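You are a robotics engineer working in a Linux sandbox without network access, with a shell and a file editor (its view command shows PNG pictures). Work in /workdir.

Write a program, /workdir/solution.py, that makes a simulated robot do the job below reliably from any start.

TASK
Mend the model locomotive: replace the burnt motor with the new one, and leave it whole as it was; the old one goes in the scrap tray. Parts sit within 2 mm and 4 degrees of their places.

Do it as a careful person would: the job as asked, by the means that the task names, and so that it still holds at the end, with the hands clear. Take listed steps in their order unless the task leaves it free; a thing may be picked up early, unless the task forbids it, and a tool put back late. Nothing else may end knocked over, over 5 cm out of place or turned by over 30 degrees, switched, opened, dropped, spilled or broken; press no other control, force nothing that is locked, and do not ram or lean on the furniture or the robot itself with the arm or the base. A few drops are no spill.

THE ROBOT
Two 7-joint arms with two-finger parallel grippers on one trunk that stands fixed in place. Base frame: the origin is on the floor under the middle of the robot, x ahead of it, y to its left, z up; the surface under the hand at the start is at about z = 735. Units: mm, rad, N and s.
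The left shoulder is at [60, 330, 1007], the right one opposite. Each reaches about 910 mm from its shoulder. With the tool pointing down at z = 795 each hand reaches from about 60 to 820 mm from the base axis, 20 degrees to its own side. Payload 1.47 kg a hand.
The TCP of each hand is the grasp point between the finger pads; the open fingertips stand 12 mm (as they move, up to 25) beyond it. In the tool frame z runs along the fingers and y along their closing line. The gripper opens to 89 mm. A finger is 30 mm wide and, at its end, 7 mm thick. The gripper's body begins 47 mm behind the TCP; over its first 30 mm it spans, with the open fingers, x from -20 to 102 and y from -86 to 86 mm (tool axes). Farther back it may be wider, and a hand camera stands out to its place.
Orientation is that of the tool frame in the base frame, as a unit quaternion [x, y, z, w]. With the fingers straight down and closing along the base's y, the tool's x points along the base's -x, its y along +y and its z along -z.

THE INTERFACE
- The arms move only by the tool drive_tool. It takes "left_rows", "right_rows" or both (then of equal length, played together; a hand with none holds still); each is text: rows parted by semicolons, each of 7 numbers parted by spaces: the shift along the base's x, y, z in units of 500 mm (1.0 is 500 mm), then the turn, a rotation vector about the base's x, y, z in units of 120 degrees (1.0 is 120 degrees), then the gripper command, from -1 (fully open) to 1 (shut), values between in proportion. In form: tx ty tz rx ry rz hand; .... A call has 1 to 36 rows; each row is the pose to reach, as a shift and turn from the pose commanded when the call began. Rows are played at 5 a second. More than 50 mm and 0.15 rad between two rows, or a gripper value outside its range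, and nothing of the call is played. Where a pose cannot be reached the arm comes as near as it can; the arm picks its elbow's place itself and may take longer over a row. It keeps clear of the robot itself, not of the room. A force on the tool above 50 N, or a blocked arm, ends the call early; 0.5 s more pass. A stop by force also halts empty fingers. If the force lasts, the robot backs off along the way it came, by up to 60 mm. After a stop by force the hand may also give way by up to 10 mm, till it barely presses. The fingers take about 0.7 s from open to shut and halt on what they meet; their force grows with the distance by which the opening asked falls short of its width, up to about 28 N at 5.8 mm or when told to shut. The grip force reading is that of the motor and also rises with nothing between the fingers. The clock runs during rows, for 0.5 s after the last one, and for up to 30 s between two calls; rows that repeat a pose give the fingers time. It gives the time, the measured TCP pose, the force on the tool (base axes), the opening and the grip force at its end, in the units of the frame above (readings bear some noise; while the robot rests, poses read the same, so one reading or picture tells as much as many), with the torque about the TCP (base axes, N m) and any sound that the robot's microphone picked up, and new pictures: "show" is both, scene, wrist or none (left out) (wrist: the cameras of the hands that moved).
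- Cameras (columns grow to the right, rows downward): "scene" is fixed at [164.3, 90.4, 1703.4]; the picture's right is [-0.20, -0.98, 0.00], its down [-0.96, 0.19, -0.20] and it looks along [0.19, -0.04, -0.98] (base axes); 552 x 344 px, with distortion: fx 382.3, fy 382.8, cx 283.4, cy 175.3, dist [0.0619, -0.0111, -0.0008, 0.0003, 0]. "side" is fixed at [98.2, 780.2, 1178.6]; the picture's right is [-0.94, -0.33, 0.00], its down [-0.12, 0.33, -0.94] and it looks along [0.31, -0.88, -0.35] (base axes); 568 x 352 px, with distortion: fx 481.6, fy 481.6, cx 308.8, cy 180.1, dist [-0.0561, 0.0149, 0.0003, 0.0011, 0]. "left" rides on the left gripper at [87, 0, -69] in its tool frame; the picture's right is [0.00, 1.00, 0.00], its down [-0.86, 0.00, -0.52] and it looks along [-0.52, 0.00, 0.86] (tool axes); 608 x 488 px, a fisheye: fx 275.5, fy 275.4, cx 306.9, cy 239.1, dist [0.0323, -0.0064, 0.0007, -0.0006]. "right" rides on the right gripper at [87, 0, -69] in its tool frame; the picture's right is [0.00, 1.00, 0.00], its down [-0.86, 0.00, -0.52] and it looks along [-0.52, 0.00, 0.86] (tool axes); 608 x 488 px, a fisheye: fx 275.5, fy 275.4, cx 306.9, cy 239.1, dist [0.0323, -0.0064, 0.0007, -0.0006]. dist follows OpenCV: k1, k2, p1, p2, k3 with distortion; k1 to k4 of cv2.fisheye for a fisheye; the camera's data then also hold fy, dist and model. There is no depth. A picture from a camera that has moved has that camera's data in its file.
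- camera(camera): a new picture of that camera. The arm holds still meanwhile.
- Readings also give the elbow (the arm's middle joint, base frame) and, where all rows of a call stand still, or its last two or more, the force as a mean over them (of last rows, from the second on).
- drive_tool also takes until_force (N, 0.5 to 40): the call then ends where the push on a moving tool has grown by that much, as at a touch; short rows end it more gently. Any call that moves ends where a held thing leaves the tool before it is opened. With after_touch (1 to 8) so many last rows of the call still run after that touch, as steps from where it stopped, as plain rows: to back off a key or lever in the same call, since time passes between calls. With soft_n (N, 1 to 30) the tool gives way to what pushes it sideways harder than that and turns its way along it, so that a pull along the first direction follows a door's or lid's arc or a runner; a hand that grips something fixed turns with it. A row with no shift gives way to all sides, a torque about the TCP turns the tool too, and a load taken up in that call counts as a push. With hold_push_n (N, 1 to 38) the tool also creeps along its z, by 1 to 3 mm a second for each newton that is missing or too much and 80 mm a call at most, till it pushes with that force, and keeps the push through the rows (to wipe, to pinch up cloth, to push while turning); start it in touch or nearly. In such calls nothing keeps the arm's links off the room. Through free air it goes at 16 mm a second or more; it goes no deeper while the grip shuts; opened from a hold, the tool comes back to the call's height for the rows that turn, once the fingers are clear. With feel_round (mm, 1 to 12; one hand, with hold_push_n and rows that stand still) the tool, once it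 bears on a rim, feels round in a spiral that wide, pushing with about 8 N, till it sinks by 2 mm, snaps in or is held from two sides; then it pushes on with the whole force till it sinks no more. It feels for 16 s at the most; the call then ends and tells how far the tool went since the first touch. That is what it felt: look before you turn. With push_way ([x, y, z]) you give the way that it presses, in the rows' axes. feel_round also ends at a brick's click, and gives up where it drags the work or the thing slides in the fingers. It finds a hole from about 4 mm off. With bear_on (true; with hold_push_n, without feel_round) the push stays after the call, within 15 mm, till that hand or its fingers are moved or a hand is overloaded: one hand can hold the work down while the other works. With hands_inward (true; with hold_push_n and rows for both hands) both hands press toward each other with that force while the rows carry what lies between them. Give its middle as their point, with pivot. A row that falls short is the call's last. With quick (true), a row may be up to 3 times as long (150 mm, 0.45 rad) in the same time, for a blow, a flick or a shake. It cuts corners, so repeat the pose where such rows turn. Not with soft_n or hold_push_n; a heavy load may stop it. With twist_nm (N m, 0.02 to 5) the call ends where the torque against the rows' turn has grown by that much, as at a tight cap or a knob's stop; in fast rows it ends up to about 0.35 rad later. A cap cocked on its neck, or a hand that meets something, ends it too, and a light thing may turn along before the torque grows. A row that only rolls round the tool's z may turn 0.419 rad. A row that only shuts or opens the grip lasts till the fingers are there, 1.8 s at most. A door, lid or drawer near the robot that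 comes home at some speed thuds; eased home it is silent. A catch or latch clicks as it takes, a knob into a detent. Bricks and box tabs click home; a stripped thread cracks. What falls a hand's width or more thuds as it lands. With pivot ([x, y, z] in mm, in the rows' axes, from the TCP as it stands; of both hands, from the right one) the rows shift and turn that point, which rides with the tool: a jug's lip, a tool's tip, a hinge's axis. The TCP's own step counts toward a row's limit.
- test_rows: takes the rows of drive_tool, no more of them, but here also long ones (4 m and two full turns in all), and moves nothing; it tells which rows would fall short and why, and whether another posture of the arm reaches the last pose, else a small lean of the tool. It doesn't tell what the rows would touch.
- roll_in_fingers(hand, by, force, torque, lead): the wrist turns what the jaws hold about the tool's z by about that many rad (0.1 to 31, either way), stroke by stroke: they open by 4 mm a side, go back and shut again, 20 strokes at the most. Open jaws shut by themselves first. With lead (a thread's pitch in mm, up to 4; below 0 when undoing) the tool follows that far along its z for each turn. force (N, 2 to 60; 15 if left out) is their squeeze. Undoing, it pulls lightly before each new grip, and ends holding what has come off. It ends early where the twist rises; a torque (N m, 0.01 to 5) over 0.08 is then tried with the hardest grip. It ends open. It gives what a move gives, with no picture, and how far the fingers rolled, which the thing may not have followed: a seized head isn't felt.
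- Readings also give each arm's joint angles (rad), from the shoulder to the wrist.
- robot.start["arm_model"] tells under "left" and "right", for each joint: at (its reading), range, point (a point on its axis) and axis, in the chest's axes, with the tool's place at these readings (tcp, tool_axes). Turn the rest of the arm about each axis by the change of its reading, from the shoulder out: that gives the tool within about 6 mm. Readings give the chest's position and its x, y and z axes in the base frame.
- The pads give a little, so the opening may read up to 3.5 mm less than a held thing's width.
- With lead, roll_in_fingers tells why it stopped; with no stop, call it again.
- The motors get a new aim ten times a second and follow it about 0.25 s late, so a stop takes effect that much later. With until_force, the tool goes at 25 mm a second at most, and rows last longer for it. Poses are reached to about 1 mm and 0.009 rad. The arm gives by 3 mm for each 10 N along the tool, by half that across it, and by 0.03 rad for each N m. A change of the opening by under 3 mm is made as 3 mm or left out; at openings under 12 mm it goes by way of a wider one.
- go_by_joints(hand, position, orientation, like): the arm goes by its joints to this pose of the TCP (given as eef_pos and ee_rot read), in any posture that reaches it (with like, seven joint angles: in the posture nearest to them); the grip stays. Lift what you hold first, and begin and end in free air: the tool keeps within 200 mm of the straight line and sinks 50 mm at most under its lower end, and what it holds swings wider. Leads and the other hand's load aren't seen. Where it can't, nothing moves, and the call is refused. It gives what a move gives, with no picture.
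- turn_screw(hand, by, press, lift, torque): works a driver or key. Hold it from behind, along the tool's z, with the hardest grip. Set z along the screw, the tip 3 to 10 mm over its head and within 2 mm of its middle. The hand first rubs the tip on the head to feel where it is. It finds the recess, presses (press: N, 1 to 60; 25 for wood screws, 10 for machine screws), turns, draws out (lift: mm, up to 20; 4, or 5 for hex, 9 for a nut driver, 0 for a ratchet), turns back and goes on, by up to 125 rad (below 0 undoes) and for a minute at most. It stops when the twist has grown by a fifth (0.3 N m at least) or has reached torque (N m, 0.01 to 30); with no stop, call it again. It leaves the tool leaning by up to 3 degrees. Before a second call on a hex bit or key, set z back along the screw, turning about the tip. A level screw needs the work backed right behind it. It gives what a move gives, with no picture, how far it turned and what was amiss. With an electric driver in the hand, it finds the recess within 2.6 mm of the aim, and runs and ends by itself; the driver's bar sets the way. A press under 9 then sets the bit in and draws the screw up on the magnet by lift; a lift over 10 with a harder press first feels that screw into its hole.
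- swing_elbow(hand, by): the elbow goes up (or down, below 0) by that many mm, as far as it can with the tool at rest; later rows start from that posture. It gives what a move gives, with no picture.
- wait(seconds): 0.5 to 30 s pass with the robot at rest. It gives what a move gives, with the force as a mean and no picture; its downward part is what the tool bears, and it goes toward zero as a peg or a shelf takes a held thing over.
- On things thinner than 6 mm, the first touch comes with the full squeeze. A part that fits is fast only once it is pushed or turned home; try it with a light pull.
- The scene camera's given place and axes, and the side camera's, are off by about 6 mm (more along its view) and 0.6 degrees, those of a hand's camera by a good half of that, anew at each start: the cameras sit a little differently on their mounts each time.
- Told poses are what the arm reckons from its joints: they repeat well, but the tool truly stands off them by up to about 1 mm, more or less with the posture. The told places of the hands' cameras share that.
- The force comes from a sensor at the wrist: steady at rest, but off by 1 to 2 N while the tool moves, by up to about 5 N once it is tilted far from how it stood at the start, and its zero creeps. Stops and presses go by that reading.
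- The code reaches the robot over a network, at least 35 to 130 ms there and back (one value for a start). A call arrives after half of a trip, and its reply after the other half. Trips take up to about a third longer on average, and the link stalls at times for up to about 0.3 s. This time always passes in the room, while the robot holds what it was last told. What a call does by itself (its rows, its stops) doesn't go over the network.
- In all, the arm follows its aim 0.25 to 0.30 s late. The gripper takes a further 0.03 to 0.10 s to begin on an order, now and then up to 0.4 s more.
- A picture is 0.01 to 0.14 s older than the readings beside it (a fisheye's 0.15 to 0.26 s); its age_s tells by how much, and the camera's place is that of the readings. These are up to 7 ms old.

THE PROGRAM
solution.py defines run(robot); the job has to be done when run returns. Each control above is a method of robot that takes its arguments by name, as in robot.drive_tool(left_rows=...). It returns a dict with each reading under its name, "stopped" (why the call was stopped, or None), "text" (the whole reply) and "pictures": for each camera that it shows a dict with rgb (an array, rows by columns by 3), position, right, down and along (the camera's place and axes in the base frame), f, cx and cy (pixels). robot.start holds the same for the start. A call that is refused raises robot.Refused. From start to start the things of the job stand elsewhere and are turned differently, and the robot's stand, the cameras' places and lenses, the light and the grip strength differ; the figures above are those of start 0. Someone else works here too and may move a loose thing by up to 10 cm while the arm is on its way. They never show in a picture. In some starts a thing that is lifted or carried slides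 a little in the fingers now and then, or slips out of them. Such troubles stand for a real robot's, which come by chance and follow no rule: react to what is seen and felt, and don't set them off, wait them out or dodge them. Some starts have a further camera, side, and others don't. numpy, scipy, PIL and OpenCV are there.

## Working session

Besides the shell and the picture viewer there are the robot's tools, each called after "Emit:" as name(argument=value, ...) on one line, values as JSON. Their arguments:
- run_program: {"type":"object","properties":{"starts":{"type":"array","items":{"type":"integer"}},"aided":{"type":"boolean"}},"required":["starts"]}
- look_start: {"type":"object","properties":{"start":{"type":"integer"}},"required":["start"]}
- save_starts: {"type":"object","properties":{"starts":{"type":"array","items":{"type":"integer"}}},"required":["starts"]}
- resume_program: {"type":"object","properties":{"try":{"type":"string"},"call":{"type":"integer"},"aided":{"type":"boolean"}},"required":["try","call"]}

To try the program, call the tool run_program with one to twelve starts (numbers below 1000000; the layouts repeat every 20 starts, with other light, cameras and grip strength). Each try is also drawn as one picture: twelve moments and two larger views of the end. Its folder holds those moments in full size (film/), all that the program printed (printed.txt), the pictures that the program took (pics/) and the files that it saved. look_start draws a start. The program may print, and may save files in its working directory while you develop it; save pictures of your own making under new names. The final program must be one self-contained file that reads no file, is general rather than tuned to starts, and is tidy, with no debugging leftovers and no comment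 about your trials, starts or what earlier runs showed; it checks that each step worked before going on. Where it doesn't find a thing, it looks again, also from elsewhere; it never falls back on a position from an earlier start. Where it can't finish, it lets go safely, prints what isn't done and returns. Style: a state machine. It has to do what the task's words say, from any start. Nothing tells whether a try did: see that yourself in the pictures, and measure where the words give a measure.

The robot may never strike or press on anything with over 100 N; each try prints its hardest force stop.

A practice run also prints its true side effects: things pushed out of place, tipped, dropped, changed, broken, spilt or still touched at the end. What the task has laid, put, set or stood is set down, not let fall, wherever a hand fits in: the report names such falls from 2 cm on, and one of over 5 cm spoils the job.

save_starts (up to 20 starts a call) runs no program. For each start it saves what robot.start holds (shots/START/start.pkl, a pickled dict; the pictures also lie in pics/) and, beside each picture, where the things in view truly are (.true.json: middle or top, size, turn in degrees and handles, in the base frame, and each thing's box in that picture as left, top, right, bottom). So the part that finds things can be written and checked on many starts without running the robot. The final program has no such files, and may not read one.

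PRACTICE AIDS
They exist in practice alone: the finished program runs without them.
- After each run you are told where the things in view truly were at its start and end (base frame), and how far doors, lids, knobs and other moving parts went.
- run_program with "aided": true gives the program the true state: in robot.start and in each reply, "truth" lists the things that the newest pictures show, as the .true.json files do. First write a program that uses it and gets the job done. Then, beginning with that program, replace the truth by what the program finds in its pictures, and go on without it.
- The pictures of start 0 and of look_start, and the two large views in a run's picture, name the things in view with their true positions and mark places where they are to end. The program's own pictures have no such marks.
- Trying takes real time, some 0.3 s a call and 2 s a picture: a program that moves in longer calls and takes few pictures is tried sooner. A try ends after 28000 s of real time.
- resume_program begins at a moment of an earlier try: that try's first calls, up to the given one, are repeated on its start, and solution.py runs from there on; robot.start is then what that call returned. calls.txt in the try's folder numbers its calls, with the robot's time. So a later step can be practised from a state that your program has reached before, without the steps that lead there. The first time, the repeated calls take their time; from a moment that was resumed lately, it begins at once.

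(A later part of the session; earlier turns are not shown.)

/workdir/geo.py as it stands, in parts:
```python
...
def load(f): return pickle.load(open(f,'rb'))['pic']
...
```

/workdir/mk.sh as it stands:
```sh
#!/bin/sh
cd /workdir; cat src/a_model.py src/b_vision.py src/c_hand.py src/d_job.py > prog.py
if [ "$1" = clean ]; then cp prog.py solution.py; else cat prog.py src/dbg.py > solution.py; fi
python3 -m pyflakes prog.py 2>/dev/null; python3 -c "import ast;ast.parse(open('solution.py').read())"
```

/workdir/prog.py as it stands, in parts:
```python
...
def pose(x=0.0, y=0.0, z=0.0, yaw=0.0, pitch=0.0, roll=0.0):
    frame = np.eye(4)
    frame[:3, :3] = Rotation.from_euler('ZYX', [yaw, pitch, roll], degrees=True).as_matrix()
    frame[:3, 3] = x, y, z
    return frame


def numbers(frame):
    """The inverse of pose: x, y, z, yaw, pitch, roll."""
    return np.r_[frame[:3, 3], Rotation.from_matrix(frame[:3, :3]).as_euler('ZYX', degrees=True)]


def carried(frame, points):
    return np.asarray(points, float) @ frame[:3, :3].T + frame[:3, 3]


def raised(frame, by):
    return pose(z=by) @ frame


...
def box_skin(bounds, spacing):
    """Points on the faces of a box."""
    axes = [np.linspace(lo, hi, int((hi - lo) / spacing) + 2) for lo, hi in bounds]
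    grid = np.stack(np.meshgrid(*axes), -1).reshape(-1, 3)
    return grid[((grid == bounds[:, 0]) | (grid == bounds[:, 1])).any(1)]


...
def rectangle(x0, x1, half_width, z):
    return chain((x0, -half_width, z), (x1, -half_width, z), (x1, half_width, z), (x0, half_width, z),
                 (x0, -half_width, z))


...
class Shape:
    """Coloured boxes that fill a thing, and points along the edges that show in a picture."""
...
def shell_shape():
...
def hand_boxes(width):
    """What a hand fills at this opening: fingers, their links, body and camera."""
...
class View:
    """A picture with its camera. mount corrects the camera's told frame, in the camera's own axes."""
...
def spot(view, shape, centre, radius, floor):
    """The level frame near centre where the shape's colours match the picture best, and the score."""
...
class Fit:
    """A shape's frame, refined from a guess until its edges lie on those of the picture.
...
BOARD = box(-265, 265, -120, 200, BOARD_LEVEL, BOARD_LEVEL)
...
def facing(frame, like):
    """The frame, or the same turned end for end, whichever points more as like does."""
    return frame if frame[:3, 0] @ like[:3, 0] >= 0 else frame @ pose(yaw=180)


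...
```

```bash
cd /workdir && cat ik.py res.py x2.py st.py chk.py seg.sh tr.py; python3 - <<'E'
import pickle,numpy as np
np.set_printoptions(precision=2,suppress=True,linewidth=200)
for s in range(20):
    d=pickle.load(open(f'shots/{s}/start.pkl','rb'))
    if s==0: print(d.keys())
    print(s,np.array(d['left_joint angles']),np.array(d['left_eef_pos']).round(),np.array(d['right_joint angles']),np.array(d['right_eef_pos']).round(), d['chest position'], list(d['pictures']))
print(d['arm_model'])
E
```

```text
import pickle
from prog import *
np.set_printoptions(precision=2,suppress=True,linewidth=200)
S=pickle.load(open('shots/2/start.pkl','rb'))
def fk(side,q,S=S):
    m=S['arm_model'][side]; T=np.eye(4); pts=[]
    for a,p,ax,v in zip(m['at'],m['point'],m['axis'],q):
        pts.append(carried(T,p))
        R=np.eye(4); R[:3,:3]=Rotation.from_rotvec(np.array(ax)*(v-a)).as_matrix(); T=T@pose(*p)@R@inv(pose(*p))
    tool=pose(*m['tcp']); tool[:3,:3]=np.array(m['tool_axes']).T
    ch=pose(*S['chest position'])
    return ch@T@tool@TOOL_TO_HAND, carried(ch,pts)
def ik(side,goal,q0,w=0.3):
    m=S['arm_model'][side]; r=np.array(m['range'])
    def res(q):
        f=fk(side,q)[0]; return np.r_[f[:3,3]-goal[:3,3],Rotation.from_matrix(f[:3,:3]@goal[:3,:3].T).as_rotvec()*200,w*(q-q0)]
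    s=least_squares(res,np.clip(q0,r[:,0]+.06,r[:,1]-.06),bounds=(r[:,0]+.05,r[:,1]-.05)); return s.x,norm(s.fun[:6])
if __name__=='__main__':
    q0=np.array(S['arm_model']['left']['at']); print(numbers(fk('left',q0)[0]),S['left_eef_pos'],q0); print(fk('left',q0)[1])
    for cx,cy in ((400,15),(400,-85),(500,115)):
        C=pose(cx,cy,769,90)
        print('old',*ik('left',C@pose(90,0,0,-90,0,-48)@pose(z=24.5),q0))
        for nm,g,j7 in (('upper',C@pose(45,0,13,0,62)@pose(z=24.5),1.5),('lower',C@pose(45,0,13,180,-55)@pose(z=24.5),-1.4)):
            q=q0.copy(); q[6]=j7; q,e=ik('left',g,q); print(nm,q,round(e,2),'elbow',fk('left',q)[1][3])


def resumed(robot, mount, things, bracket=None):
    """A Job in the state saved in a view pickle."""
    job = Job.__new__(Job)
    start = dict(robot.start)
    class R:
        pass
    pics = start.get('pictures') or {}
    if 'right' not in pics:
        robot.start.update(robot.drive_tool(right_rows='0 0 0 0 0 0 %f' % (1 - 2 * min(89, start['right_gripper_width']) / 89), show='wrist'))
    job.__init__(robot)
    job.mount = np.array(mount)
    for t in [job.chassis, job.tray, *job.parts]:
        f, pl = things[t.name]
        t.frame, t.place = (None if f is None else pose(*f)), pl
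    job.left.opening = 0
    return job
def run(robot):
    job = Job(robot); L = job.left
    C = pose(450, 115, 769, 90); job.chassis.frame = C
    def say(t): print(t, L.unwound(L.frame), job.readings['left_joint angles'], job.readings['left_elbow'])
    for x, z, th in ((330, 200, 0), (330, 200, 30), (300, 150, 45), (200, 90, 62), (130, 60, 62), (330, 200, 30), (300, 130, 62)):
        try: L.move(C @ pose(x, 0, z, 0, th), 44)
        except Trouble as e: print(e)
        say((x, z, th))
import pickle,sys
from prog import *
d=pickle.load(open(sys.argv[1],'rb'))
print('MOUNT =',[round(float(v),3) for v in d['mount']])
print('THINGS =',{k:(None if f is None else [round(float(v),2) for v in numbers(f)],p) for k,(f,p) in d['things'].items()})
import sys,re,glob,os
# chk.py NNN : last TRUTH per thing in the log + troubles
for d in sorted(glob.glob('runs/%s_start*'%sys.argv[1]),key=lambda x:int(x.split('start')[1])):
    L=open(d+'/log.txt').read().splitlines()
    tr=[(i,l[8:90]) for i,l in enumerate(L) if l.startswith('TROUBLE')]
    slides=[]
    for l in L:
        m=re.search(r'FIT v\d+ h(\d+) .*chg \[(.*)\] sup ([\d.]+) slack 8 8',l)
        if m:
            c=[float(v) for v in m.group(2).split()]
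            if abs(c[0]+0.3)>1.5 or abs(c[2]-0.8)>1.5 or abs(c[4])>1.5 or float(m.group(3))<0.4: slides.append('h%s x%.1f z%.1f p%.1f s%s'%(m.group(1),c[0],c[2],c[4],m.group(3)))
    tilts=sorted(set(re.findall(r'(\w+)\[[^\]]*\] y[-\d.]+ t([1-9]\d*)',' '.join(l for l in L if 'TRUTH' in l))))
    far=sum(1 for l in L if 'SPOT' in l and 'r340' in l)
    print(d[5:],sum(l.startswith('    ') for l in L),'calls, wide spots',far,'|',open(d+'/printed.txt').read().strip().splitlines()[-1][:60],'| slides',slides,'| tilts',['%s%s'%t for t in tilts][:8])
    for t in tr[:5]: print('     ',*t)
#!/bin/sh
# seg.sh run 'start pattern' nth 'end pattern' : compact segment of a log
cd /workdir; awk -v a="$2" -v n="${3:-1}" -v b="${4:-STATE}" '{ if (f && $0 ~ b) exit; if ($0 ~ a) {c++; if (c==n) f=1}; if (f) print }' runs/$1/log.txt | grep -v TRUTH | sed 's/ mount *$//; s/ e \[[^]]*\]//; '"${KEEP:-s/ T \[[^]]*\]//; s/ L-*[0-9.]*//;}"' s/  */ /g; s/\[ /[/g; s/ \]/]/g; s/stopped in row.*much as.*/TOUCH/' | cut -c1-${5:-130}
import sys,re
# tr.py run thing... : truth of things whenever it changes, with the state
st='';last=None
for i,l in enumerate(open('runs/%s/log.txt'%sys.argv[1])):
    if l.startswith('STATE'): st=' '.join(l.split()[1:3])
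    if 'TRUTH' in l:
        cur=[m.group(0).replace(', ',',').replace('.0','') for k in sys.argv[2:] for m in [re.search(k+r'\[[^\]]*\] y[-\d.]+ t\d+',l)] if m]
        if cur and cur!=last: print(' ',i,st,*cur); last=cur
dict_keys(['stopped', 'text', 'clock', 'left_eef_pos', 'left_ee_rot', 'left_wrist_force', 'left_ft_torque', 'left_gripper_width', 'left_finger_force', 'left_joint angles', 'left_elbow', 'right_eef_pos', 'right_ee_rot', 'right_wrist_force', 'right_ft_torque', 'right_gripper_width', 'right_finger_force', 'right_joint angles', 'right_elbow', 'chest position', 'chest axes', 'pictures', 'arm_model'])
0 [ 0.61 -0.25 -0.41  2.16 -0.1   1.21 -2.89] [ 464.  264. 1007.] [ 0.79 -0.14 -0.28  1.97 -0.04  1.31 -2.61] [ 447. -121. 1043.] [-0.1, 0.1, 1007.1] ['scene', 'right', 'left', 'side']
1 [ 0.7  -0.21 -0.23  2.07 -0.05  1.27 -2.66] [ 438.  152. 1032.] [ 1.29 -0.78 -0.69  2.11 -0.46  1.67 -2.43] [ 378. -268. 1100.] [0.1, -0.1, 1006.9] ['scene', 'right', 'left', 'side']
2 [ 1.06 -0.43 -0.4   2.09 -0.16  1.46 -2.42] [ 367.  138. 1085.] [ 1.41 -0.52 -0.86  2.19 -0.4   1.33 -2.42] [ 421. -192. 1019.] [-0.1, -0.2, 1006.9] ['scene', 'right', 'left', 'side']
3 [ 1.07 -0.5  -0.41  2.09 -0.19  1.52 -2.42] [ 358.  159. 1099.] [ 1.4  -0.54 -0.85  2.2  -0.41  1.34 -2.42] [ 419. -197. 1020.] [-0.0, 0.1, 1006.9] ['scene', 'right', 'left', 'side']
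4 [ 0.67 -0.33 -0.27  2.23 -0.09  1.23 -2.7 ] [ 419.  197. 1012.] [ 1.44 -0.53 -0.85  2.12 -0.39  1.4  -2.41] [ 422. -191. 1042.] [-0.1, 0.0, 1007.2] ['scene', 'right', 'left', 'side']
5 [ 0.66 -0.36 -0.27  2.1  -0.09  1.39 -2.71] [ 415.  206. 1067.] [ 1.52 -0.33 -0.9   1.95 -0.26  1.41 -2.46] [ 440. -141. 1066.] [0.1, 0.2, 1007.0] ['scene', 'right', 'left', 'side']
6 [ 1.28 -0.38 -1.09  1.98 -0.35  1.35 -2.84] [ 495.  328. 1039.] [ 0.96 -0.18 -0.45  2.01 -0.08  1.29 -2.6 ] [ 443. -132. 1037.] [-0.0, -0.0, 1007.0] ['scene', 'right', 'left', 'side']
7 [-1.42 -0.42  1.09  2.04  0.38  1.32  2.67] [ 484.  394. 1024.] [ 0.21  0.1   0.36  1.73 -0.04  1.32 -2.56] [ 491.  -64. 1038.] [-0.1, -0.0, 1007.0] ['scene', 'right', 'left', 'side']
8 [ 0.7  -0.21 -0.23  1.98 -0.05  1.36 -2.65] [ 438.  148. 1063.] [ 1.32 -0.7  -0.73  2.12 -0.45  1.58 -2.43] [ 393. -244. 1084.] [0.1, 0.0, 1006.9] ['scene', 'right', 'left', 'side']
9 [ 0.69 -0.21 -0.24  2.14 -0.05  1.21 -2.66] [ 437.  155. 1011.] [ 1.47 -0.47 -0.88  2.08 -0.36  1.38 -2.42] [ 428. -175. 1044.] [-0.0, 0.0, 1007.3] ['scene', 'right', 'left', 'side']
10 [ 0.66 -0.38 -0.28  2.17 -0.11  1.34 -2.72] [ 412.  212. 1049.] [ 1.44 -0.43 -0.88  2.15 -0.34  1.29 -2.44] [ 430. -171. 1016.] [0.1, -0.1, 1007.0] ['scene', 'right', 'left', 'side']
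11 [ 0.37 -0.04  0.08  1.96  0.    1.23 -2.7 ] [ 479.  130. 1013.] [ 1.32 -0.35 -1.08  2.09 -0.33  1.24 -2.76] [ 489. -284. 1002.] [0.0, 0.0, 1007.0] ['scene', 'right', 'left', 'side']
12 [ 1.06 -0.39 -0.38  2.04 -0.14  1.47 -2.42] [ 371.  126. 1092.] [ 1.44 -0.44 -0.86  2.1  -0.34  1.34 -2.44] [ 430. -173. 1034.] [0.0, 0.2, 1007.2] ['scene', 'right', 'left', 'side']
13 [ 1.12 -0.52 -0.97  2.12 -0.43  1.35 -2.82] [ 461.  352. 1024.] [ 0.63 -0.16  0.07  1.86  0.01  1.44 -2.45] [ 388.  -53. 1092.] [0.1, -0.2, 1007.0] ['scene', 'right', 'left', 'side']
14 [ 0.67 -0.32 -0.25  2.03 -0.08  1.42 -2.7 ] [ 421.  192. 1080.] [ 1.45 -0.35 -0.89  2.11 -0.28  1.27 -2.46] [ 437. -154. 1017.] [0.1, -0.0, 1006.9] ['scene', 'right', 'left', 'side']
15 [ 0.68 -0.27 -0.26  2.16 -0.07  1.24 -2.68] [ 428.  176. 1019.] [ 1.64 -0.72 -0.96  1.99 -0.57  1.61 -2.35] [ 436. -231. 1079.] [0.2, 0.0, 1006.8] ['scene', 'right', 'left', 'side']
16 [ 0.47  0.02  0.12  1.91 -0.    1.21 -2.54] [ 458.   59. 1005.] [ 1.33 -0.36 -1.07  2.11 -0.34  1.23 -2.74] [ 486. -275.  998.] [0.0, -0.0, 1007.2] ['scene', 'right', 'left', 'side']
17 [ 1.06 -0.36 -0.38  2.08 -0.13  1.41 -2.42] [ 374.  115. 1070.] [ 1.38 -0.59 -0.77  2.03 -0.4   1.56 -2.44] [ 409. -216. 1093.] [-0.1, -0.0, 1007.1] ['scene', 'right', 'left', 'side']
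18 [ 1.14 -0.81 -0.63  2.21 -0.45  1.63 -2.5 ] [ 362.  289. 1082.] [ 0.52  0.    0.07  1.94  0.    1.2  -2.56] [ 458.  -66. 1002.] [0.1, -0.0, 1007.1] ['scene', 'right', 'left', 'side']
19 [ 1.3  -0.36 -1.12  1.99 -0.33  1.33 -2.85] [ 499.  326. 1033.] [ 0.74 -0.15 -0.24  2.02 -0.04  1.27 -2.62] [ 446. -126. 1030.] [0.1, -0.0, 1007.2] ['scene', 'right', 'left', 'side']
{'left': {'at': [1.29643, -0.36059, -1.11823, 1.98566, -0.33336, 1.33326, -2.85449], 'range': [[-3.05433, 3.05433], [-2.02458, 2.05949], [-3.05433, 3.05433], [-0.05236, 3.15905], [-3.05433, 3.05433], [-1.65806, 3.10669], [-3.05433, 3.05433]], 'point': [[60.0, 330.0, 0.0], [60.0, 330.0, 0.0], [32.0, 429.5, 274.2], [83.3, 421.6, 282.3], [426.3, 347.0, 272.6], [426.3, 347.0, 272.6], [499.1, 325.6, 175.5]], 'axis': [[0.0, 0.0, -1.0], [0.9626, 0.2709, 0.0], [0.0956, -0.3396, -0.9357], [0.193, 0.9285, -0.3172], [-0.9322, 0.2744, 0.2361], [0.2826, 0.9592, 0.0008], [0.0005, -0.0009, 1.0]], 'slides': [False, False, False, False, False, False, False], 'tcp': [499.1, 325.8, 25.7], 'tool_axes': [[-1.0, -0.0007, 0.0005], [-0.0007, 1.0, 0.0009], [-0.0005, 0.0009, -1.0]]}, 'right': {'at': [0.74142, -0.14783, -0.23824, 2.01673, -0.0363, 1.26763, -2.6255], 'range': [[-3.05433, 3.05433], [-2.02458, 2.05949], [-3.05433, 3.05433], [-0.05236, 3.15905], [-3.05433, 3.05433], [-1.65806, 3.10669], [-3.05433, 3.05433]], 'point': [[60.0, -330.0, 0.0], [60.0, -330.0, 0.0], [28.2, -359.2, 289.8], [73.7, -334.2, 297.3], [379.5, -163.8, 269.4], [379.5, -163.8, 269.4], [445.7, -126.2, 172.5]], 'axis': [[0.0, 0.0, 1.0], [-0.6753, 0.7376, 0.0], [-0.1087, -0.0995, 0.9891], [-0.4841, 0.8743, 0.0348], [0.8302, 0.4715, -0.2975], [-0.4938, 0.8696, 0.0001], [0.0009, 0.0006, -1.0]], 'slides': [False, False, False, False, False, False, False], 'tcp':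 [445.8, -126.1, 22.7], 'tool_axes': [[-1.0, -0.0004, -0.0009], [-0.0004, 1.0, 0.0006], [0.0009, 0.0006, -1.0]]}}
```

```bash
cd /workdir && python3 chk.py 024; ls runs/024_start15; cat runs/024_start15/printed.txt; grep -n "TROUBLE" runs/024_start15/log.txt | head; head -5 runs/024_start15/calls.txt | cut -c1-300
```

```text
024_start2 387 calls, wide spots 3 | The locomotive is mended. | slides ['h20 x-0.9 z-1.0 p0.2 s0.50', 'h43 x1.0 z-4.4 p-0.0 s0.69'] | tilts ['bridge1', 'bridge3', 'burnt3', 'chassis10', 'chassis3', 'chassis5', 'decoder1', 'decoder3']
      77 pull_off the left hand was stopped: stopped in row 3 (left hand): the held thing l
024_start6 112 calls, wide spots 2 | Not done: the new motor is not in place; the weight is not i | slides [] | tilts []
      124 pull_off the left hand was stopped: stopped in row 3 (left hand): the held thing l
      160 carry the right hand was stopped: stopped in row 6 (left hand): the force on the t
      164 carry the right hand was stopped: stopped in row 5 (right hand): the force on the 
      168 carry the right hand was stopped: stopped in row 5 (right hand): the force on the 
      172 carry the right hand was stopped: stopped in row 4 (right hand): the force on the 
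024_start7 7 calls, wide spots 0 | Not done: the new motor is not in place; the burnt motor is  | slides [] | tilts []
      5 find_locomotive the left hand cannot reach its pose
      8 recover the left hand cannot reach its pose
      11 recover the left hand cannot reach its pose
      14 recover the left hand cannot reach its pose
      17 recover the left hand cannot reach its pose
024_start8 69 calls, wide spots 2 | Not done: the new motor is not in place; the shell is not in | slides ['h43 x13.0 z-0.6 p-1.3 s0.59'] | tilts ['bridge2', 'burnt2', 'chassis2', 'decoder2', 'shell1']
      76 pull_off the left hand was stopped: stopped in row 3 (left hand): the held thing l
      81 carry the right hand was stopped: stopped in row 4 (left hand): the held thing lef
      85 carry the right hand cannot reach its pose
      89 carry the right hand cannot reach its pose
      93 carry the right hand cannot reach its pose
024_start9 385 calls, wide spots 2 | The locomotive is mended. | slides ['h43 x4.1 z-5.9 p-4.4 s0.65'] | tilts ['bridge1', 'chassis3', 'decoder1', 'shell4']
      78 pull_off the left hand was stopped: stopped in row 3 (left hand): the held thing l
      82 carry the right hand was stopped: stopped in row 2 (left hand): the held thing lef
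      86 carry the right hand was stopped: stopped in row 4 (left hand): the held thing lef
      144 pull_off the decoder did not come off
024_start10 71 calls, wide spots 2 | Not done: the new motor is not in place; the shell is not in | slides ['h43 x-1.6 z5.3 p-1.2 s0.13', 'h43 x-0.3 z4.2 p-1.7 s0.15'] | tilts ['shell25']
      76 pull_off the left hand was stopped: stopped in row 3 (left hand): the held thing l
      80 carry the right hand was stopped: stopped in row 2 (left hand): the held thing lef
      85 carry the right hand was stopped: stopped in row 3 (left hand): the held thing lef
      89 carry the right hand cannot reach its pose
      95 set_down the right hand was stopped: stopped in row 2 (left hand): the held thing 
024_start11 294 calls, wide spots 2 | Not done: the new motor is not in place; the weight is not i | slides ['h20 x1.3 z0.3 p0.3 s0.89'] | tilts ['bridge1', 'chassis10', 'new1', 'new10', 'new2', 'shell1']
      76 pull_off the left hand was stopped: stopped in row 3 (left hand): the held thing l
      80 carry the right hand was stopped: stopped in row 2 (left hand): the held thing lef
      361 press the new motor stands 2.0 mm too high
      377 locate the new motor is not in its seat
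      393 locate the new motor is not in its seat
024_start12 74 calls, wide spots 2 | Not done: the new motor is not in place; the shell is not in | slides ['h43 x-0.2 z0.6 p-1.9 s0.16', 'h43 x0.1 z0.6 p-2.1 s0.20', 'h43 x-1.0 z0.1 p-2.1 s0.19'] | tilts ['shell26']
      75 pull_off the left hand was stopped: stopped in row 3 (left hand): the held thing l
      79 carry the right hand was stopped: stopped in row 2 (left hand): the held thing lef
      84 carry the right hand was stopped: stopped in row 3 (left hand): the held thing lef
      89 carry the right hand cannot reach its pose
      100 set_down something lies where the shell is to go
024_start13 221 calls, wide spots 2 | Not done: the new motor is not in place; the weight is not i | slides ['h23 x-0.1 z-2.7 p0.4 s0.87'] | tilts ['burnt11', 'burnt8', 'burnt9']
      122 pull_off the right hand was stopped: stopped in row 2 (left hand): the held thing 
      230 pull_off the right hand was stopped: stopped in row 3 (left hand): the held thing 
      257 pull_off the right hand was stopped: stopped in row 2 (left hand): the held thing 
      285 pull_off the right hand was stopped: stopped in row 3 (left hand): the held thing 
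      313 pull_off the right hand was stopped: stopped in row 3 (left hand): the held thing 
024_start14 292 calls, wide spots 2 | Not done: the new motor is not in place; the weight is not i | slides ['h43 x6.7 z-1.8 p-4.6 s0.78'] | tilts ['bridge1', 'burnt1', 'chassis17', 'new17', 'new3', 'shell5']
      76 pull_off the left hand was stopped: stopped in row 3 (left hand): the held thing l
      80 carry the right hand was stopped: stopped in row 2 (left hand): the held thing lef
      356 press the new motor stands 1.2 mm too high
      370 grip the fingers met something beside the new motor
      384 grip the fingers met something beside the new motor
024_start15 189 calls, wide spots 2 | Not done: the new motor is not in place; the weight is not i | slides ['h20 x-0.1 z0.8 p-0.1 s0.36'] | tilts []
      39 measure_locomotive the locomotive could not be measured
      265 carry the right hand cannot reach its pose
      269 carry the right hand cannot reach its pose
      273 carry the right hand cannot reach its pose
      277 carry the right hand cannot reach its pose
024_start16 373 calls, wide spots 3 | The locomotive is mended. | slides ['h20 x-0.0 z0.6 p0.0 s0.28'] | tilts ['chassis10', 'decoder1', 'new4']
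      75 pull_off the left hand was stopped: stopped in row 3 (left hand): the held thing l
      79 carry the right hand was stopped: stopped in row 2 (left hand): the held thing lef
calls.txt
film
film.png
log.txt
pics
printed.txt
solution.py
v001.pkl
v002.pkl
v003.pkl
v004.pkl
v005.pkl
v006.pkl
v007.pkl
v008.pkl
v009.pkl
v010.pkl
v011.pkl
v012.pkl
v013.pkl
v014.pkl
v015.pkl
v016.pkl
v017.pkl
v018.pkl
v019.pkl
v020.pkl
v021.pkl
v022.pkl
v023.pkl
v024.pkl
v025.pkl
v026.pkl
v027.pkl
measure_locomotive: the locomotive could not be measured
carry: the right hand cannot reach its pose
carry: the right hand cannot reach its pose
carry: the right hand cannot reach its pose
carry: the right hand cannot reach its pose
carry: the right hand cannot reach its pose
Not done: the new motor is not in place; the weight is not in place; the decoder is not in place; the shell is not in place; the burnt motor is not in the scrap tray
40:TROUBLE measure_locomotive the locomotive could not be measured
266:TROUBLE carry the right hand cannot reach its pose
270:TROUBLE carry the right hand cannot reach its pose
274:TROUBLE carry the right hand cannot reach its pose
278:TROUBLE carry the right hand cannot reach its pose
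282:TROUBLE carry the right hand cannot reach its pose
1 1.5 s drive_tool
2 7.1 s drive_tool
3 10.2 s drive_tool
4 11.7 s drive_tool
5 13.5 s drive_tool
```

```bash
cd /workdir && KEEP=' ' ./seg.sh 024_start14 'STATE pull_off burnt' 1 'STATE' 200; python3 tr.py 024_start14 chassis
```

```text
STATE pull_off burnt motor t=195.4
 122 l n7 [401.8 208.2 818.4 89.6 62. -0.1] F [0.8 -0.3 0.] T [0.02, 0.05, -0.09] w 44.4 L0.0 
 123 l n10 [402.1 122.2 798.4 90. 62. 0.] F [0.4 -0.4 0.2] T [0.07, 0.03, -0.05] w 44.4 L0.2 until_force
 124 l n3 [402.1 122.3 798.4 90. 62. 0.] F [0.2 -0.3 0.1] T [0.04, 0.01, -0.02] w 31.2 L0.1 
 125 l n3 [402.1 122.3 798.4 90. 62. 0.] F [0.5 -0.3 0.] T [0.04, 0.03, -0.05] w 31.2 L0.0 
 126 l n3 [402.1 122.3 798.4 90. 62. 0.] F [0.4 -0.2 0.1] T [0.04, 0.02, -0.04] w 31.2 L0.1 
 127 l n7 [402.6 122.4 793.4 90.1 62.1 0.1] F [0.6 0. 0.7] T [0.02, 0.03, -0.05] w 31.2 L0.7 TOUCH
 128 l n10 [403.5 122.9 792.4 91.5 63.5 2.] F [-5.6 3.9 34.5] T [-0.36, 0.89, -0.24] w 32.7 L34.5 hold_push_n push_way
 129 r n3 [400.3 63.3 797. -270. 0. -0.6] F [-0.6 0.1 -0.3] T [-0.04, -0.09, 0.0] w 15.9 L34.4 
 130 r n3 [400.4 63.3 797. -270. 0. -0.6] F [-2.1 0.5 -1.6] T [-0.05, -0.06, -0.01] w 15.9 L34.4 
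 131 r n3 [400.2 63.3 797.2 -269.8 0. -0.6] F [-2.4 0.7 -3.4] T [0.0, -0.01, 0.0] w 15.9 L32.5 
 132 r n3 [399.7 63.3 798. -269.8 0. -0.5] F [-2.8 0.8 -4.5] T [0.01, 0.0, 0.0] w 15.9 L32.1 
 133 r n3 [399.7 63.3 798.2 -269.8 0.1 -0.4] F [-3.3 1.1 -4.7] T [-0.02, 0.02, 0.01] w 15.9 L31.8 
 134 r n3 [399.3 63.1 799.2 -269.8 0. -0.3] F [-3.9 0.9 -7.6] T [0.04, 0.06, 0.0] w 15.9 L33.0 
 135 r n3 [398.9 63.1 799.5 -269.8 0.1 -0.2] F [-4.2 -0.5 -7.7] T [0.05, 0.06, 0.01] w 15.9 L32.6 
 136 r n3 [399.1 63.4 800.1 -269.6 0.2 -0.2] F [-4.3 0.1 -8.7] T [-0.04, 0.07, 0.13] w 15.9 L32.3 
 137 r n3 [398.5 63.3 800.7 -269.7 0.2 -0.3] F [-3.9 0. -9.3] T [-0.02, 0.04, 0.1] w 15.9 L32.3 
 138 r n3 [398.8 63.4 801.4 -269.6 0.3 -0.2] F [-3.5 0.7 -10.6] T [-0.07, 0.07, 0.17] w 15.9 L31.9 
 139 r n3 [401. 63.6 807.5 -270. 0. -0.6] F [-0.1 0.1 -0.8] T [-0.01, -0.02, 0.0] w 15.9 L25.4 
 140 l n3 [402.7 122. 789.1 89.5 63.1 -0.3] F [0.1 -1.2 14.7] T [-0.23, 0.26, -0.04] w 32.4 L14.7 
 141 l n3 [402.8 122.4 789.3 90.1 62.5 -0.1] F [2.5 -2.1 3.7] T [-0.09, 0.02, 0.01] w 32.4 L3.7 
 142 l n2 [400.8 123.1 793. 89.8 62. -0.3] F [0.5 -0.3 0.1] T [0.05, 0.03, -0.06] w 44.1 L0.1 
 143 l n5 [402.3 208.2 823.7 90.3 61.9 0.6] F [0.6 -0.3 0.] T [0.03, 0.03, -0.07] w 44.1 L0.0 
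 144 l n6 [403. 378.7 923.3 89.4 62.3 -0.6] F [0.2 -0.4 0.] T [0.04, 0.01, -0.02] w 44.1 L0.0 
  2 find_locomotive None chassis[400,65,770] y-90 t0
  88 set_down shell chassis[401,64,770] y-90 t0
  221 carry burnt chassis[402,64,771] y-89 t17
  363 locate new chassis[400,64,771] y-90 t17
```

```bash
cd /workdir && sed -n 255,272p runs/024_start15/log.txt | cut -c1-260; sed -n 1,40p runs/024_start15/log.txt | grep -v "^    " | cut -c1-200; sed -n 185,189p runs/024_start15/calls.txt
```

```text
    163 r n3 [ 499.   -34.1  809.4 -269.8   -0.2   -0. ] e [ 1.6 -2.9  5.9 -0.2 -0.4 -0.6] F [ 0.4 -0.1 -0.5] T [0.0, 0.09, 0.0] w 16.0 L31.6 
    164 l n3 [499.5  22.7 790.4  91.1  63.    1.1] e [ 2.6 -0.4 -2.4 -0.2 -0.1 -0.2] F [-6.5  3.4 24.1] T [-0.31, 0.52, -0.2] w 33.2 L24.1 
    165 l n3 [498.5  22.8 790.7  90.8  62.8   0.6] e [ 2.4 -0.  -2.3 -0.1 -0.2 -0.3] F [-3.4  0.2 17.1] T [-0.26, 0.32, -0.12] w 32.8 L17.1 
    166 l n3 [496.7  23.2 790.7  90.1  62.5  -0.3] e [ 3.3  0.8 -1.3 -0.3 -0.3 -0.3] F [-0.5 -2.3  8.9] T [-0.09, 0.11, 0.02] w 32.4 L8.9 
    167 l n3 [496.7  23.3 790.7  90.   62.4  -0.3] e [ 3.5 -0.1 -0.9 -0.  -0.1  0.1] F [ 0.9 -1.9  3. ] T [-0.18, 0.02, -0.06] w 32.4 L3.0 
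    168 l n2 [496.2  25.8 794.4  91.1  61.9   0.4] e [ 3.2  0.5  1.2  0.5 -0.5 -0.3] F [ 0.5 -0.4  0.2] T [0.06, 0.03, -0.04] w 44.0 L0.2 
    169 l n5 [499.6 109.7 823.8  90.4  62.    0.1] e [-0.4 -0.5 -0.1  0.   0.   0.1] F [ 0.  -0.4  0.1] T [0.04, 0.0, 0.02] w 44.0 L0.1 
    170 l n6 [498.7 279.3 923.6  89.7  61.8  -0.4] e [-0.4 -0.4 -0.6 -0.3 -0.2  0.2] F [0.2 0.3 0.1] T [0.0, 0.02, 0.0] w 44.0 L0.1 
STATE carry burnt motor t=292.8 mount 
    171 r n2 [ 500.3  -34.9  826.7 -269.8   -0.1   -0.1] e [-0.  -0.6  0.3 -0.   0.   0. ] F [ 0.4  0.3 -0.3] T [-0.06, 0.08, 0.0] w 16.0 L0.0 
    172 r n10 [ 423.2  108.8  827.1 -269.6   -0.2    0.1] e [-76.3 -39.8   0.7   0.1  -0.2   0.1] F [0.4 0.  0. ] T [-0.02, 0.09, 0.0] w 16.0 L-0.1 
TROUBLE carry the right hand cannot reach its pose
STATE recover burnt motor t=295.9 mount 
STATE carry burnt motor t=295.9 mount 
    173 r n4 [ 421.9  109.1  826.5 -269.5   -0.1    0.1] e [-76.  -38.5   7.9   0.2  -0.1   0.1] F [ 0.3  0.3 -0.1] T [-0.05, 0.05, 0.0] w 16.0 L-0.1 
TROUBLE carry the right hand cannot reach its pose
STATE recover burnt motor t=296.9 mount 
STATE carry burnt motor t=296.9 mount 
STATE find_locomotive None t=0.0 mount 
  TRUTH new[440, -199, 754] y141.0 t0 shell[500, -35, 790] y-90.0 t0 tray[385, 130, 756] y-90.0 t0 chassis[500, -35, 770] y-90.0 t0
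  SPOT v1 h43 r320 [505.5 -38.5 769.  -90. ] 0.64
STATE measure_locomotive None t=7.1 mount 
  TRUTH new[440, -199, 754] y141.0 t0 shell[500, -35, 790] y-90.0 t0 chassis[500, -35, 770] y-90.0 t0 tray[385, 130, 756] y-90.0 t0
  SPOT v2 h43 r38 [503.9 -38.1 769.  -90. ] 0.73
  FIT v2 h43 [504.5 -36.2 762.1  89.8   0.   -0.2] chg [ 1.9 -0.6 -6.9 -0.2  0.  -0.2] sup 0.36 slack 9 7
  TRUTH new[440, -199, 754] y141.0 t0 shell[500, -35, 790] y-90.0 t0 chassis[500, -35, 770] y-90.0 t0 tray[385, 130, 756] y-90.0 t0
  SPOT v3 h43 r38 [503.9 -38.1 769.  -90. ] 0.70
  FIT v3 h43 [499.6 -39.6 770.1  89.9  -0.   -0.2] chg [-1.5  4.3  1.1 -0.1 -0.  -0.2] sup 0.45 slack 9 7
  TRUTH new[440, -199, 754] y141.0 t0 shell[500, -35, 790] y-90.0 t0 chassis[500, -35, 770] y-90.0 t0 tray[385, 130, 756] y-90.0 t0
  SPOT v4 h43 r38 [497.9 -39.1 769.  -90. ] 0.72
  FIT v4 h43 [499.9 -35.1 770.6  89.8   0.3  -0. ] chg [ 4.  -2.   1.6 -0.2  0.3 -0. ] sup 0.31 slack 9 7
  TRUTH new[440, -199, 754] y141.0 t0 shell[500, -35, 790] y-90.0 t0 chassis[500, -35, 770] y-90.0 t0 tray[385, 130, 756] y-90.0 t0
  SPOT v5 h43 r38 [495.9 -31.1 769.  -90. ] 0.75
  FIT v5 h43 [499.7 -34.1 769.4  89.8  -0.3   0.3] chg [-3.  -3.8  0.4 -0.2 -0.3  0.3] sup 0.36 slack 9 7
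  TRUTH new[440, -199, 754] y141.0 t0 shell[500, -35, 790] y-90.0 t0 chassis[500, -35, 770] y-90.0 t0 tray[385, 130, 756] y-90.0 t0
  SPOT v6 h43 r38 [502.9 -30.1 769.  -90. ] 0.78
  FIT v6 h43 [502.  -35.4 767.4  89.9   0.2   0.5] chg [-5.3  0.9 -1.6 -0.1  0.2  0.5] sup 0.37 slack 9 7
  TRUTH new[440, -199, 754] y141.0 t0 shell[500, -35, 790] y-90.0 t0 chassis[500, -35, 770] y-90.0 t0 tray[385, 130, 756] y-90.0 t0
  SPOT v7 h43 r38 [502.9 -33.1 769.  -90. ] 0.70
  FIT v7 h43 [502.9 -30.5 759.9  89.7   0.3   0. ] chg [ 2.6  0.  -9.1 -0.3  0.3  0. ] sup 0.78 slack 9 7
TROUBLE measure_locomotive the locomotive could not be measured
185 312.4 s drive_tool
186 313.9 s drive_tool
187 315.0 s drive_tool
188 316.3 s drive_tool
189 317.6 s drive_tool
```

View /workdir/runs/024_start15/film.png

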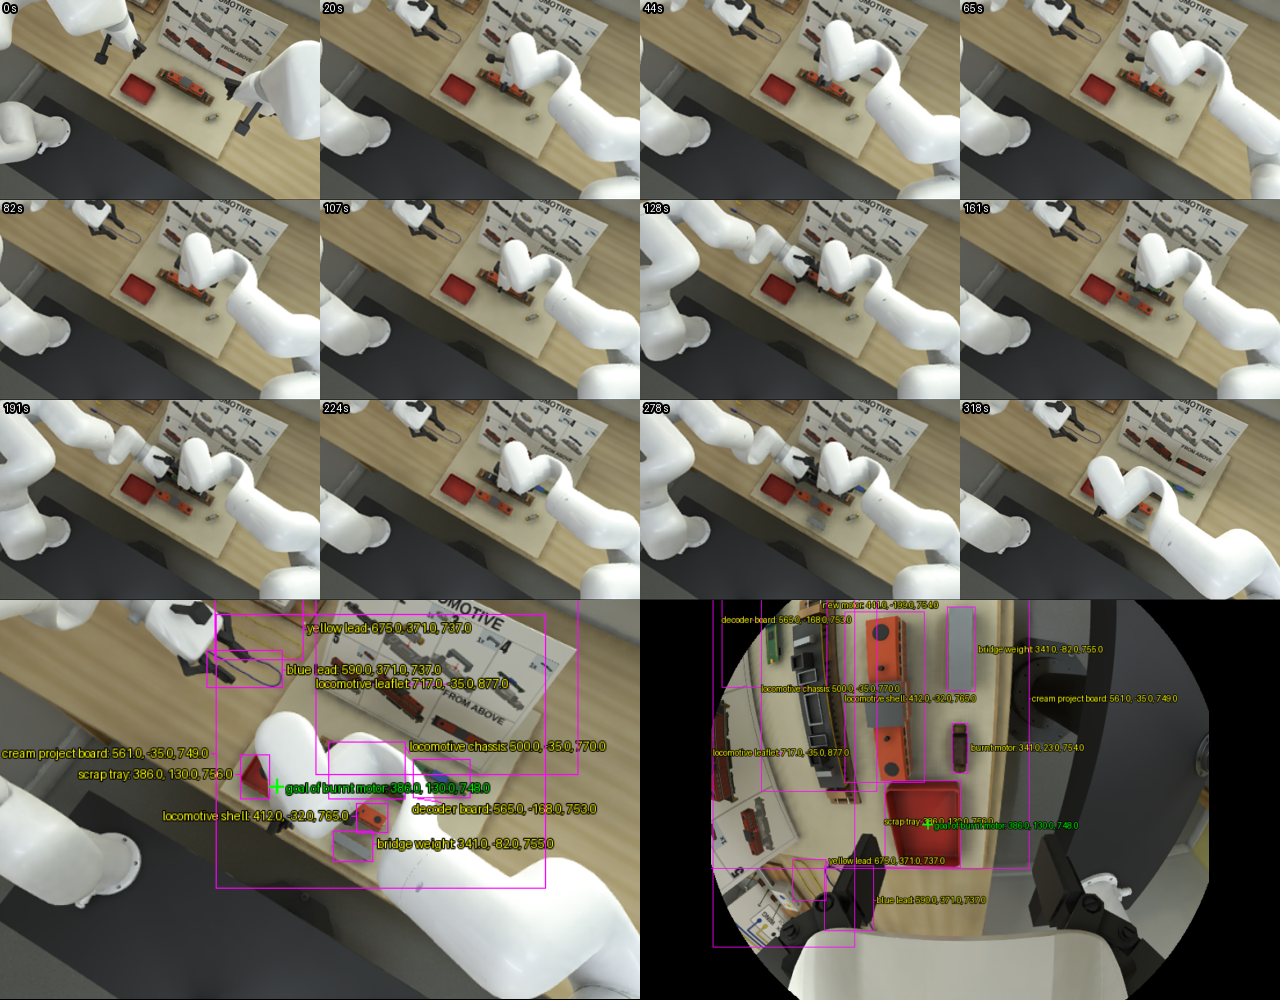

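```bash
cd /workdir && cat > solution.py <<'E'
def run(robot):
    s=robot.start
    print({k:s[k] for k in s if 'joint' in k or 'elbow' in k or 'eef' in k})
    r=robot.test_rows(right_rows='-0.04 0.076 0 0 0 0 1;-0.08 0.152 0 0 0 0 1')
    print(r['text'])
    r=robot.drive_tool(left_rows='0 0.05 0.05 0 0 0 0;0 0.1 0.1 0 0 0 0;0 0.15 0.15 0 0 0 0')
    print(r['text'])
    r=robot.test_rows(right_rows='-0.04 0.076 0 0 0 0 1;-0.08 0.152 0 0 0 0 1')
    print(r['text'])
E
sed -n 41,80p runs/024_start15/log.txt | grep -v "^    \|TRUTH" | cut -c1-200; cat off.py mont.py | head -80
```

```text
STATE recover None t=37.2 mount 
STATE find_locomotive None t=40.0 mount 
  SPOT v8 h43 r320 [503.5 -28.5 769.  -90. ] 0.79
STATE measure_locomotive None t=42.9 mount 
  SPOT v9 h43 r38 [508.9 -37.1 769.  -90. ] 0.68
  FIT v9 h43 [506.1 -37.9 767.8  89.9   0.1  -0.2] chg [-0.8  2.8 -1.2 -0.1  0.1 -0.2] sup 0.93 slack 9 7
  FIT v10 h43 [505.2 -37.2 769.3  89.9   0.1   0.1] chg [ 0.2  0.1  0.3 -0.1  0.1  0.1] sup 0.92 slack 9 7
  FIT v11 h43 [498.6 -40.2 769.1  89.9   0.1  -0. ] chg [-3.6  6.8  0.1 -0.1  0.1 -0. ] sup 0.83 slack 9 7
  FIT v12 h43 [500.1 -35.  769.   90.    0.1   0.1] chg [ 0.   0.2 -0.   0.   0.1  0.1] sup 0.84 slack 9 7
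  FIT v13 h43 [500.8 -35.  768.8  89.9  -0.2  -0.3] chg [ 0.  -0.6 -0.2 -0.  -0.2 -0.3] sup 0.82 slack 4 3
  FIT v14 h43 [500.3 -35.4 769.1  90.    0.1  -0. ] chg [-0.4 -0.   0.1 -0.1  0.1 -0. ] sup 0.77 slack 4 3
# offline helpers
import pickle,json,time,glob,sys
exec(open('src/a_model.py').read()+open('src/b_vision.py').read())
SH,DE,WE,NM,BM=shell_shape(),decoder_shape(),weight_shape(),motor_shape('grey','gold'),motor_shape('brown','brown')
CHASSIS,TRAY=chassis_shape(),tray_shape()
LOCO=Shape(SH.solids,[*SH.edges,*rectangle(-98.6,98.6,18.5,0)])
FLIP=np.diag([-1.,1,-1,1])
def hframe(pos,rot):
    f=np.eye(4); f[:3,:3]=Rotation.from_quat(rot).as_matrix(); f[:3,3]=pos; return f@FLIP
def bpoints(c):
    U,V=np.meshgrid(np.arange(-250,250,10),np.arange(-190,110,10)); return np.c_[c[0]+V.ravel(),c[1]+U.ravel(),0*U.ravel()+744.]
def fat(w): return hand_boxes(w)+[[-3,3],[-1.5,1.5],[-3,0]]
NOM,MOUNT=pickle.load(open('011_start0.mount','rb'))
def pview(f,mount=MOUNT,w=89,c=(450,14)):
    d=pickle.load(open(f,'rb')); h=hframe(d['pos'],d['rot']); v=View(d['pic'],h@NOM,mount,[(h,fat(w)[3:])],bpoints(c)); v.hand=h; return v
def draw(fit,S=2,pad=25):
    im=cv2.resize((255*(fit.view.image[:,:,::-1].clip(0,255)/255)**.7).astype(np.uint8),None,fx=S,fy=S,interpolation=cv2.INTER_CUBIC)
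    p=(fit.view.project(carried(fit.frame,fit.points))+.5)*S-.5; ok=(fit.weights>.2)&(abs(fit.misses(fit.change))<1)
    for a,o in zip(p,ok): cv2.circle(im,(int(a[0]*16),int(a[1]*16)),14,(0,255,0) if o else (0,0,255),-1,shift=4)
    lo=np.maximum(p.min(0)-pad,0).astype(int); hi=(p.max(0)+pad).astype(int); return im[lo[1]:hi[1],lo[0]:hi[0]]
def row(ims,out='m.png'):
    H=max(i.shape[0] for i in ims); cv2.imwrite(out,np.hstack([np.pad(i,((0,H-i.shape[0]),(0,4),(0,0))) for i in ims]))
np.set_printoptions(precision=2,suppress=True,linewidth=200)
import sys,cv2,numpy as np
# mont.py out cols scale [crop=x0,y0,x1,y1] [rot] files
out=sys.argv[1]; cols=int(sys.argv[2]); sc=float(sys.argv[3]); a=sys.argv[4:]; crop=None; rot=False
if a[0].startswith('crop='): crop=list(map(int,a[0][5:].split(','))); a=a[1:]
if a[0]=='rot': rot=True; a=a[1:]
ims=[]
for f in a:
    im=cv2.imread(f)
    if crop: im=im[crop[1]:crop[3],crop[0]:crop[2]]
    if rot: im=im[::-1,::-1]
    im=cv2.resize(im,None,fx=sc,fy=sc,interpolation=cv2.INTER_CUBIC)
    cv2.putText(im,f.split('/')[-1][:-4],(3,14),0,0.5,(0,255,255),1); ims.append(im)
H=max(i.shape[0] for i in ims); W=max(i.shape[1] for i in ims)
ims=[np.pad(i,((0,H-i.shape[0]),(0,W-i.shape[1]),(0,0))) for i in ims]
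while len(ims)%cols: ims.append(ims[0]*0)
cv2.imwrite(out,np.vstack([np.hstack(ims[i:i+cols]) for i in range(0,len(ims),cols)]))
```

Emit:
resume_program(try="024_start15", call=172)

```text
start 15: the program ran to its end; ended at 298 s after 3 calls; force stops 0; side effects: loco burnt is still touched; picture: runs/026_start15/film.png
truly, at the start (base frame, mm): new motor middle [440.0, -199.0, 754.0], turned 141.0 degrees; locomotive shell middle [500.0, -35.0, 790.0], turned -90.0 degrees; scrap tray top [385.0, 130.0, 748.0], turned -90.0 degrees; scrap tray middle [385.0, 130.0, 756.0], turned -90.0 degrees; locomotive chassis middle [500.0, -35.0, 770.0], turned -90.0 degrees; cream project board middle [560.0, -35.0, 749.0], turned -90.0 degrees; blue lead middle [590.0, 371.0, 737.0]; locomotive leaflet middle [717.0, -35.0, 877.0], turned -90.0 degrees; yellow lead middle [675.0, 371.0, 737.0]
truly, at the end (base frame, mm): new motor middle [441.0, -199.0, 754.0], turned 141.0 degrees; bridge weight middle [341.0, -82.0, 755.0], turned -90.0 degrees; locomotive shell middle [412.0, -32.0, 765.0], turned -90.0 degrees; burnt motor middle [423.0, 108.0, 805.0], turned -89.0 degrees; scrap tray top [386.0, 130.0, 748.0], turned -90.0 degrees; scrap tray middle [386.0, 130.0, 756.0], turned -90.0 degrees; locomotive chassis middle [500.0, -35.0, 770.0], turned -90.0 degrees; cream project board middle [561.0, -35.0, 749.0], turned -90.0 degrees; blue lead middle [590.0, 371.0, 737.0]; yellow lead middle [675.0, 371.0, 737.0]; blue plug middle [570.0, 525.0, 741.0], turned -180.0 degrees; locomotive leaflet middle [717.0, -35.0, 877.0], turned -90.0 degrees; blue plug middle [610.0, 525.0, 741.0], turned -180.0 degrees; yellow plug middle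 [655.0, 525.0, 741.0], turned -180.0 degrees; yellow plug middle [695.0, 525.0, 741.0], turned -180.0 degrees
{'left_eef_pos': [498.6, 279.7, 923.5], 'left_joint angles': [0.019, 0.246, -0.391, 2.131, 1.049, 1.51, -2.454], 'left_elbow': [179.1, 347.9, 1278.9], 'right_eef_pos': [423.2, 108.7, 827.1], 'right_joint angles': [3.063, -1.059, -1.829, 1.719, -1.077, 1.271, 3.06], 'right_elbow': [325.0, -300.0, 1139.0], "right joints allow a turn about the tool's z of": [0.0, -6.109]}
right hand would fall short: row 1, 2 (row 1: joint 1, 7 at its end (1 is at the shoulder); short by 41.0 mm and 0.0 rad; another posture of the arm reaches the last pose)
clock: 297.4
left_eef_pos: [497.8, 354.0, 998.7]
left_ee_rot: [-0.607, 0.607, -0.364, -0.362]
left_wrist_force: [-0.1, 0.0, 0.3]
left_ft_torque: [0.04, 0.0, 0.02]
left_gripper_width: 44.0
left_finger_force: 0.0
left_joint angles: [-0.098, 0.223, -0.459, 1.939, 0.941, 1.742, -2.365]
left_elbow: [168.2, 364.0, 1282.1]
right_eef_pos: [423.1, 108.3, 826.9]
right_ee_rot: [0.71, -0.704, -0.001, 0.0]
right_wrist_force: [0.6, 0.1, -0.1]
right_ft_torque: [-0.01, 0.11, 0.0]
right_gripper_width: 16.0
right_finger_force: 27.7
right_joint angles: [3.063, -1.058, -1.831, 1.721, -1.075, 1.269, 3.06]
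right_elbow: [325.0, -300.0, 1139.0]
left joints allow a turn about the tool's z of: [0.698, -5.411]
chest position: [0.2, 0.0, 1006.8]
chest axes: [[1.0, 0.0, 0.0], [0.0, 1.0, 0.0], [0.0, 0.0, 1.0]]
right hand would fall short: row 1, 2 (row 1: joint 1, 7 at its end (1 is at the shoulder); short by 41.0 mm and 0.0 rad; another posture of the arm reaches the last pose)
```

```bash
cd /workdir && grep -h "STATE survey" runs/0{17,18,24}_start*/log.txt | cut -c1-100; cat > t9.py <<'E'
import pickle,sys,time
from prog import *
np.set_printoptions(precision=1,suppress=True,linewidth=200)
def load(f,mount=None):
    d=pickle.load(open(f,'rb')); pic=dict(d['pic'],rgb=cv2.imdecode(d['png'],1)); h=d['hand']
    ch=d['things']['chassis'][0]
    if ch is None: ch=pose(450,0,769,90)
    v=View(pic,d['told'],d['mount'] if mount is None else mount,[(h,hand_boxes(d['w'])[3:]+[[-3,3],[-1.5,1.5],[-3,0]])],carried(ch,box_skin(BOARD,12)))
    return v,d
if __name__=='__main__':
  sh=shell_shape(); whole=Shape(sh.solids,[*sh.edges,*rectangle(-98.6,98.6,18.5,0)])
  for k in range(2,8):
    v,d=load('runs/024_start15/v%03d.pkl'%k,np.zeros(6)); g=d['things']['chassis'][0]
    g=facing(spot(v,sh,g[:2,3],38,g[2,3])[0],g)
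    out=[]
    for dz in (-10,-5,0,5,10):
        t=time.time(); gg=raised(g,dz); gg=facing(spot(v,sh,g[:2,3],38,gg[2,3])[0],g); f=Fit(v,whole,gg,(9,9,4,3,1.5,1)); out.append('%s %.2f'%(numbers(f.frame)[:3],f.support))
    print(k,*out,round(time.time()-t,2))
E
./mk.sh; python3 t9.py
```

```text
STATE survey None t=40.7 mount [ 0.9  3.6  3.3  0.1 -0.   0.2]
STATE survey None t=41.4 mount [ 3.8  4.6 -2.4  0.1 -0.1  0. ]
STATE survey None t=41.9 mount [ -0.5   6.9 -11.1  -0.2  -0.   -0.2]
STATE survey None t=39.9 mount [-1.1  2.7  7.5 -0.7  0.4 -0.2]
STATE survey None t=41.2 mount [-2.3 -0.9  0.3 -0.2  0.   0.1]
STATE survey None t=40.1 mount [ 1.4  0.   1.5 -0.3  0.5  0.1]
STATE survey None t=40.2 mount [ 0.3  2.7 -2.2  0.1  0.2  0.2]
STATE survey None t=41.8 mount [ 0.  -1.1  3.3  0.1  0.  -0.1]
STATE survey None t=43.3 mount [ 3.6  6.  -4.3  0.3 -0.  -0.4]
STATE survey None t=45.4 mount [-0.4  0.8  2.4 -0.2  0.3  0.1]
STATE survey None t=43.0 mount [ 0.4 -1.1 -1.9  0.3  0.  -0.1]
STATE survey None t=44.3 mount [ 1.3  1.8  4.9  0.2  0.2 -0.1]
STATE survey None t=43.1 mount [ 3.1 -3.3 -0.4  0.3 -0.1  0. ]
STATE survey None t=88.1 mount [  1.6   0.7 -10.9  -0.1   0.4  -0. ]
STATE survey None t=43.4 mount [ 4.3 -1.2  4.6  0.4  0.  -0.3]
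STATE survey None t=44.5 mount [ -0.4   7.2 -10.9  -0.1  -0.1  -0.1]
STATE survey None t=43.2 mount [ 0.3  2.5 -2.1  0.   0.2  0.2]
STATE survey None t=43.3 mount [-2.2  0.1 -0.1 -0.   0.2  0.3]
STATE survey None t=43.9 mount [ 2.1  0.7 -1.8  0.1  0.2  0.1]
2 [505.3 -37.8 758.9] 0.92 [505.2 -37.8 759.4] 0.88 [504.4 -36.9 762.6] 0.48 [502.1 -36.1 772.5] 0.34 [496.3 -35.  779.1] 0.42 0.66
3 [505.2 -37.5 759. ] 0.94 [505.1 -37.5 759.3] 0.82 [499.9 -35.4 769.5] 0.38 [498.8 -39.2 772. ] 0.28 [494.  -33.5 781. ] 0.34 0.62
4 [497.6 -40.2 758.8] 0.81 [497.6 -40.1 759.1] 0.82 [499.9 -35.1 770.3] 0.38 [499.9 -35.5 772. ] 0.23 [499.4 -36.3 777.2] 0.26 0.77
5 [495.1 -32.1 758.8] 0.78 [495.2 -32.1 759.7] 0.81 [499.7 -34.1 769.3] 0.39 [500.2 -30.9 772.4] 0.50 [504.8 -36.9 780.2] 0.32 0.57
6 [502.7 -30.1 758.6] 0.77 [502.8 -30.3 759.5] 0.75 [502.  -35.4 767.7] 0.38 [505.2 -29.6 776.1] 0.32 [505.  -42.5 779. ] 0.41 0.73
7 [503.1 -29.9 759.2] 0.85 [502.9 -30.3 759.7] 0.79 [503.9 -35.8 766.4] 0.26 [503.2 -30.5 772.8] 0.34 [504.1 -34.2 778.9] 0.18 0.61
```

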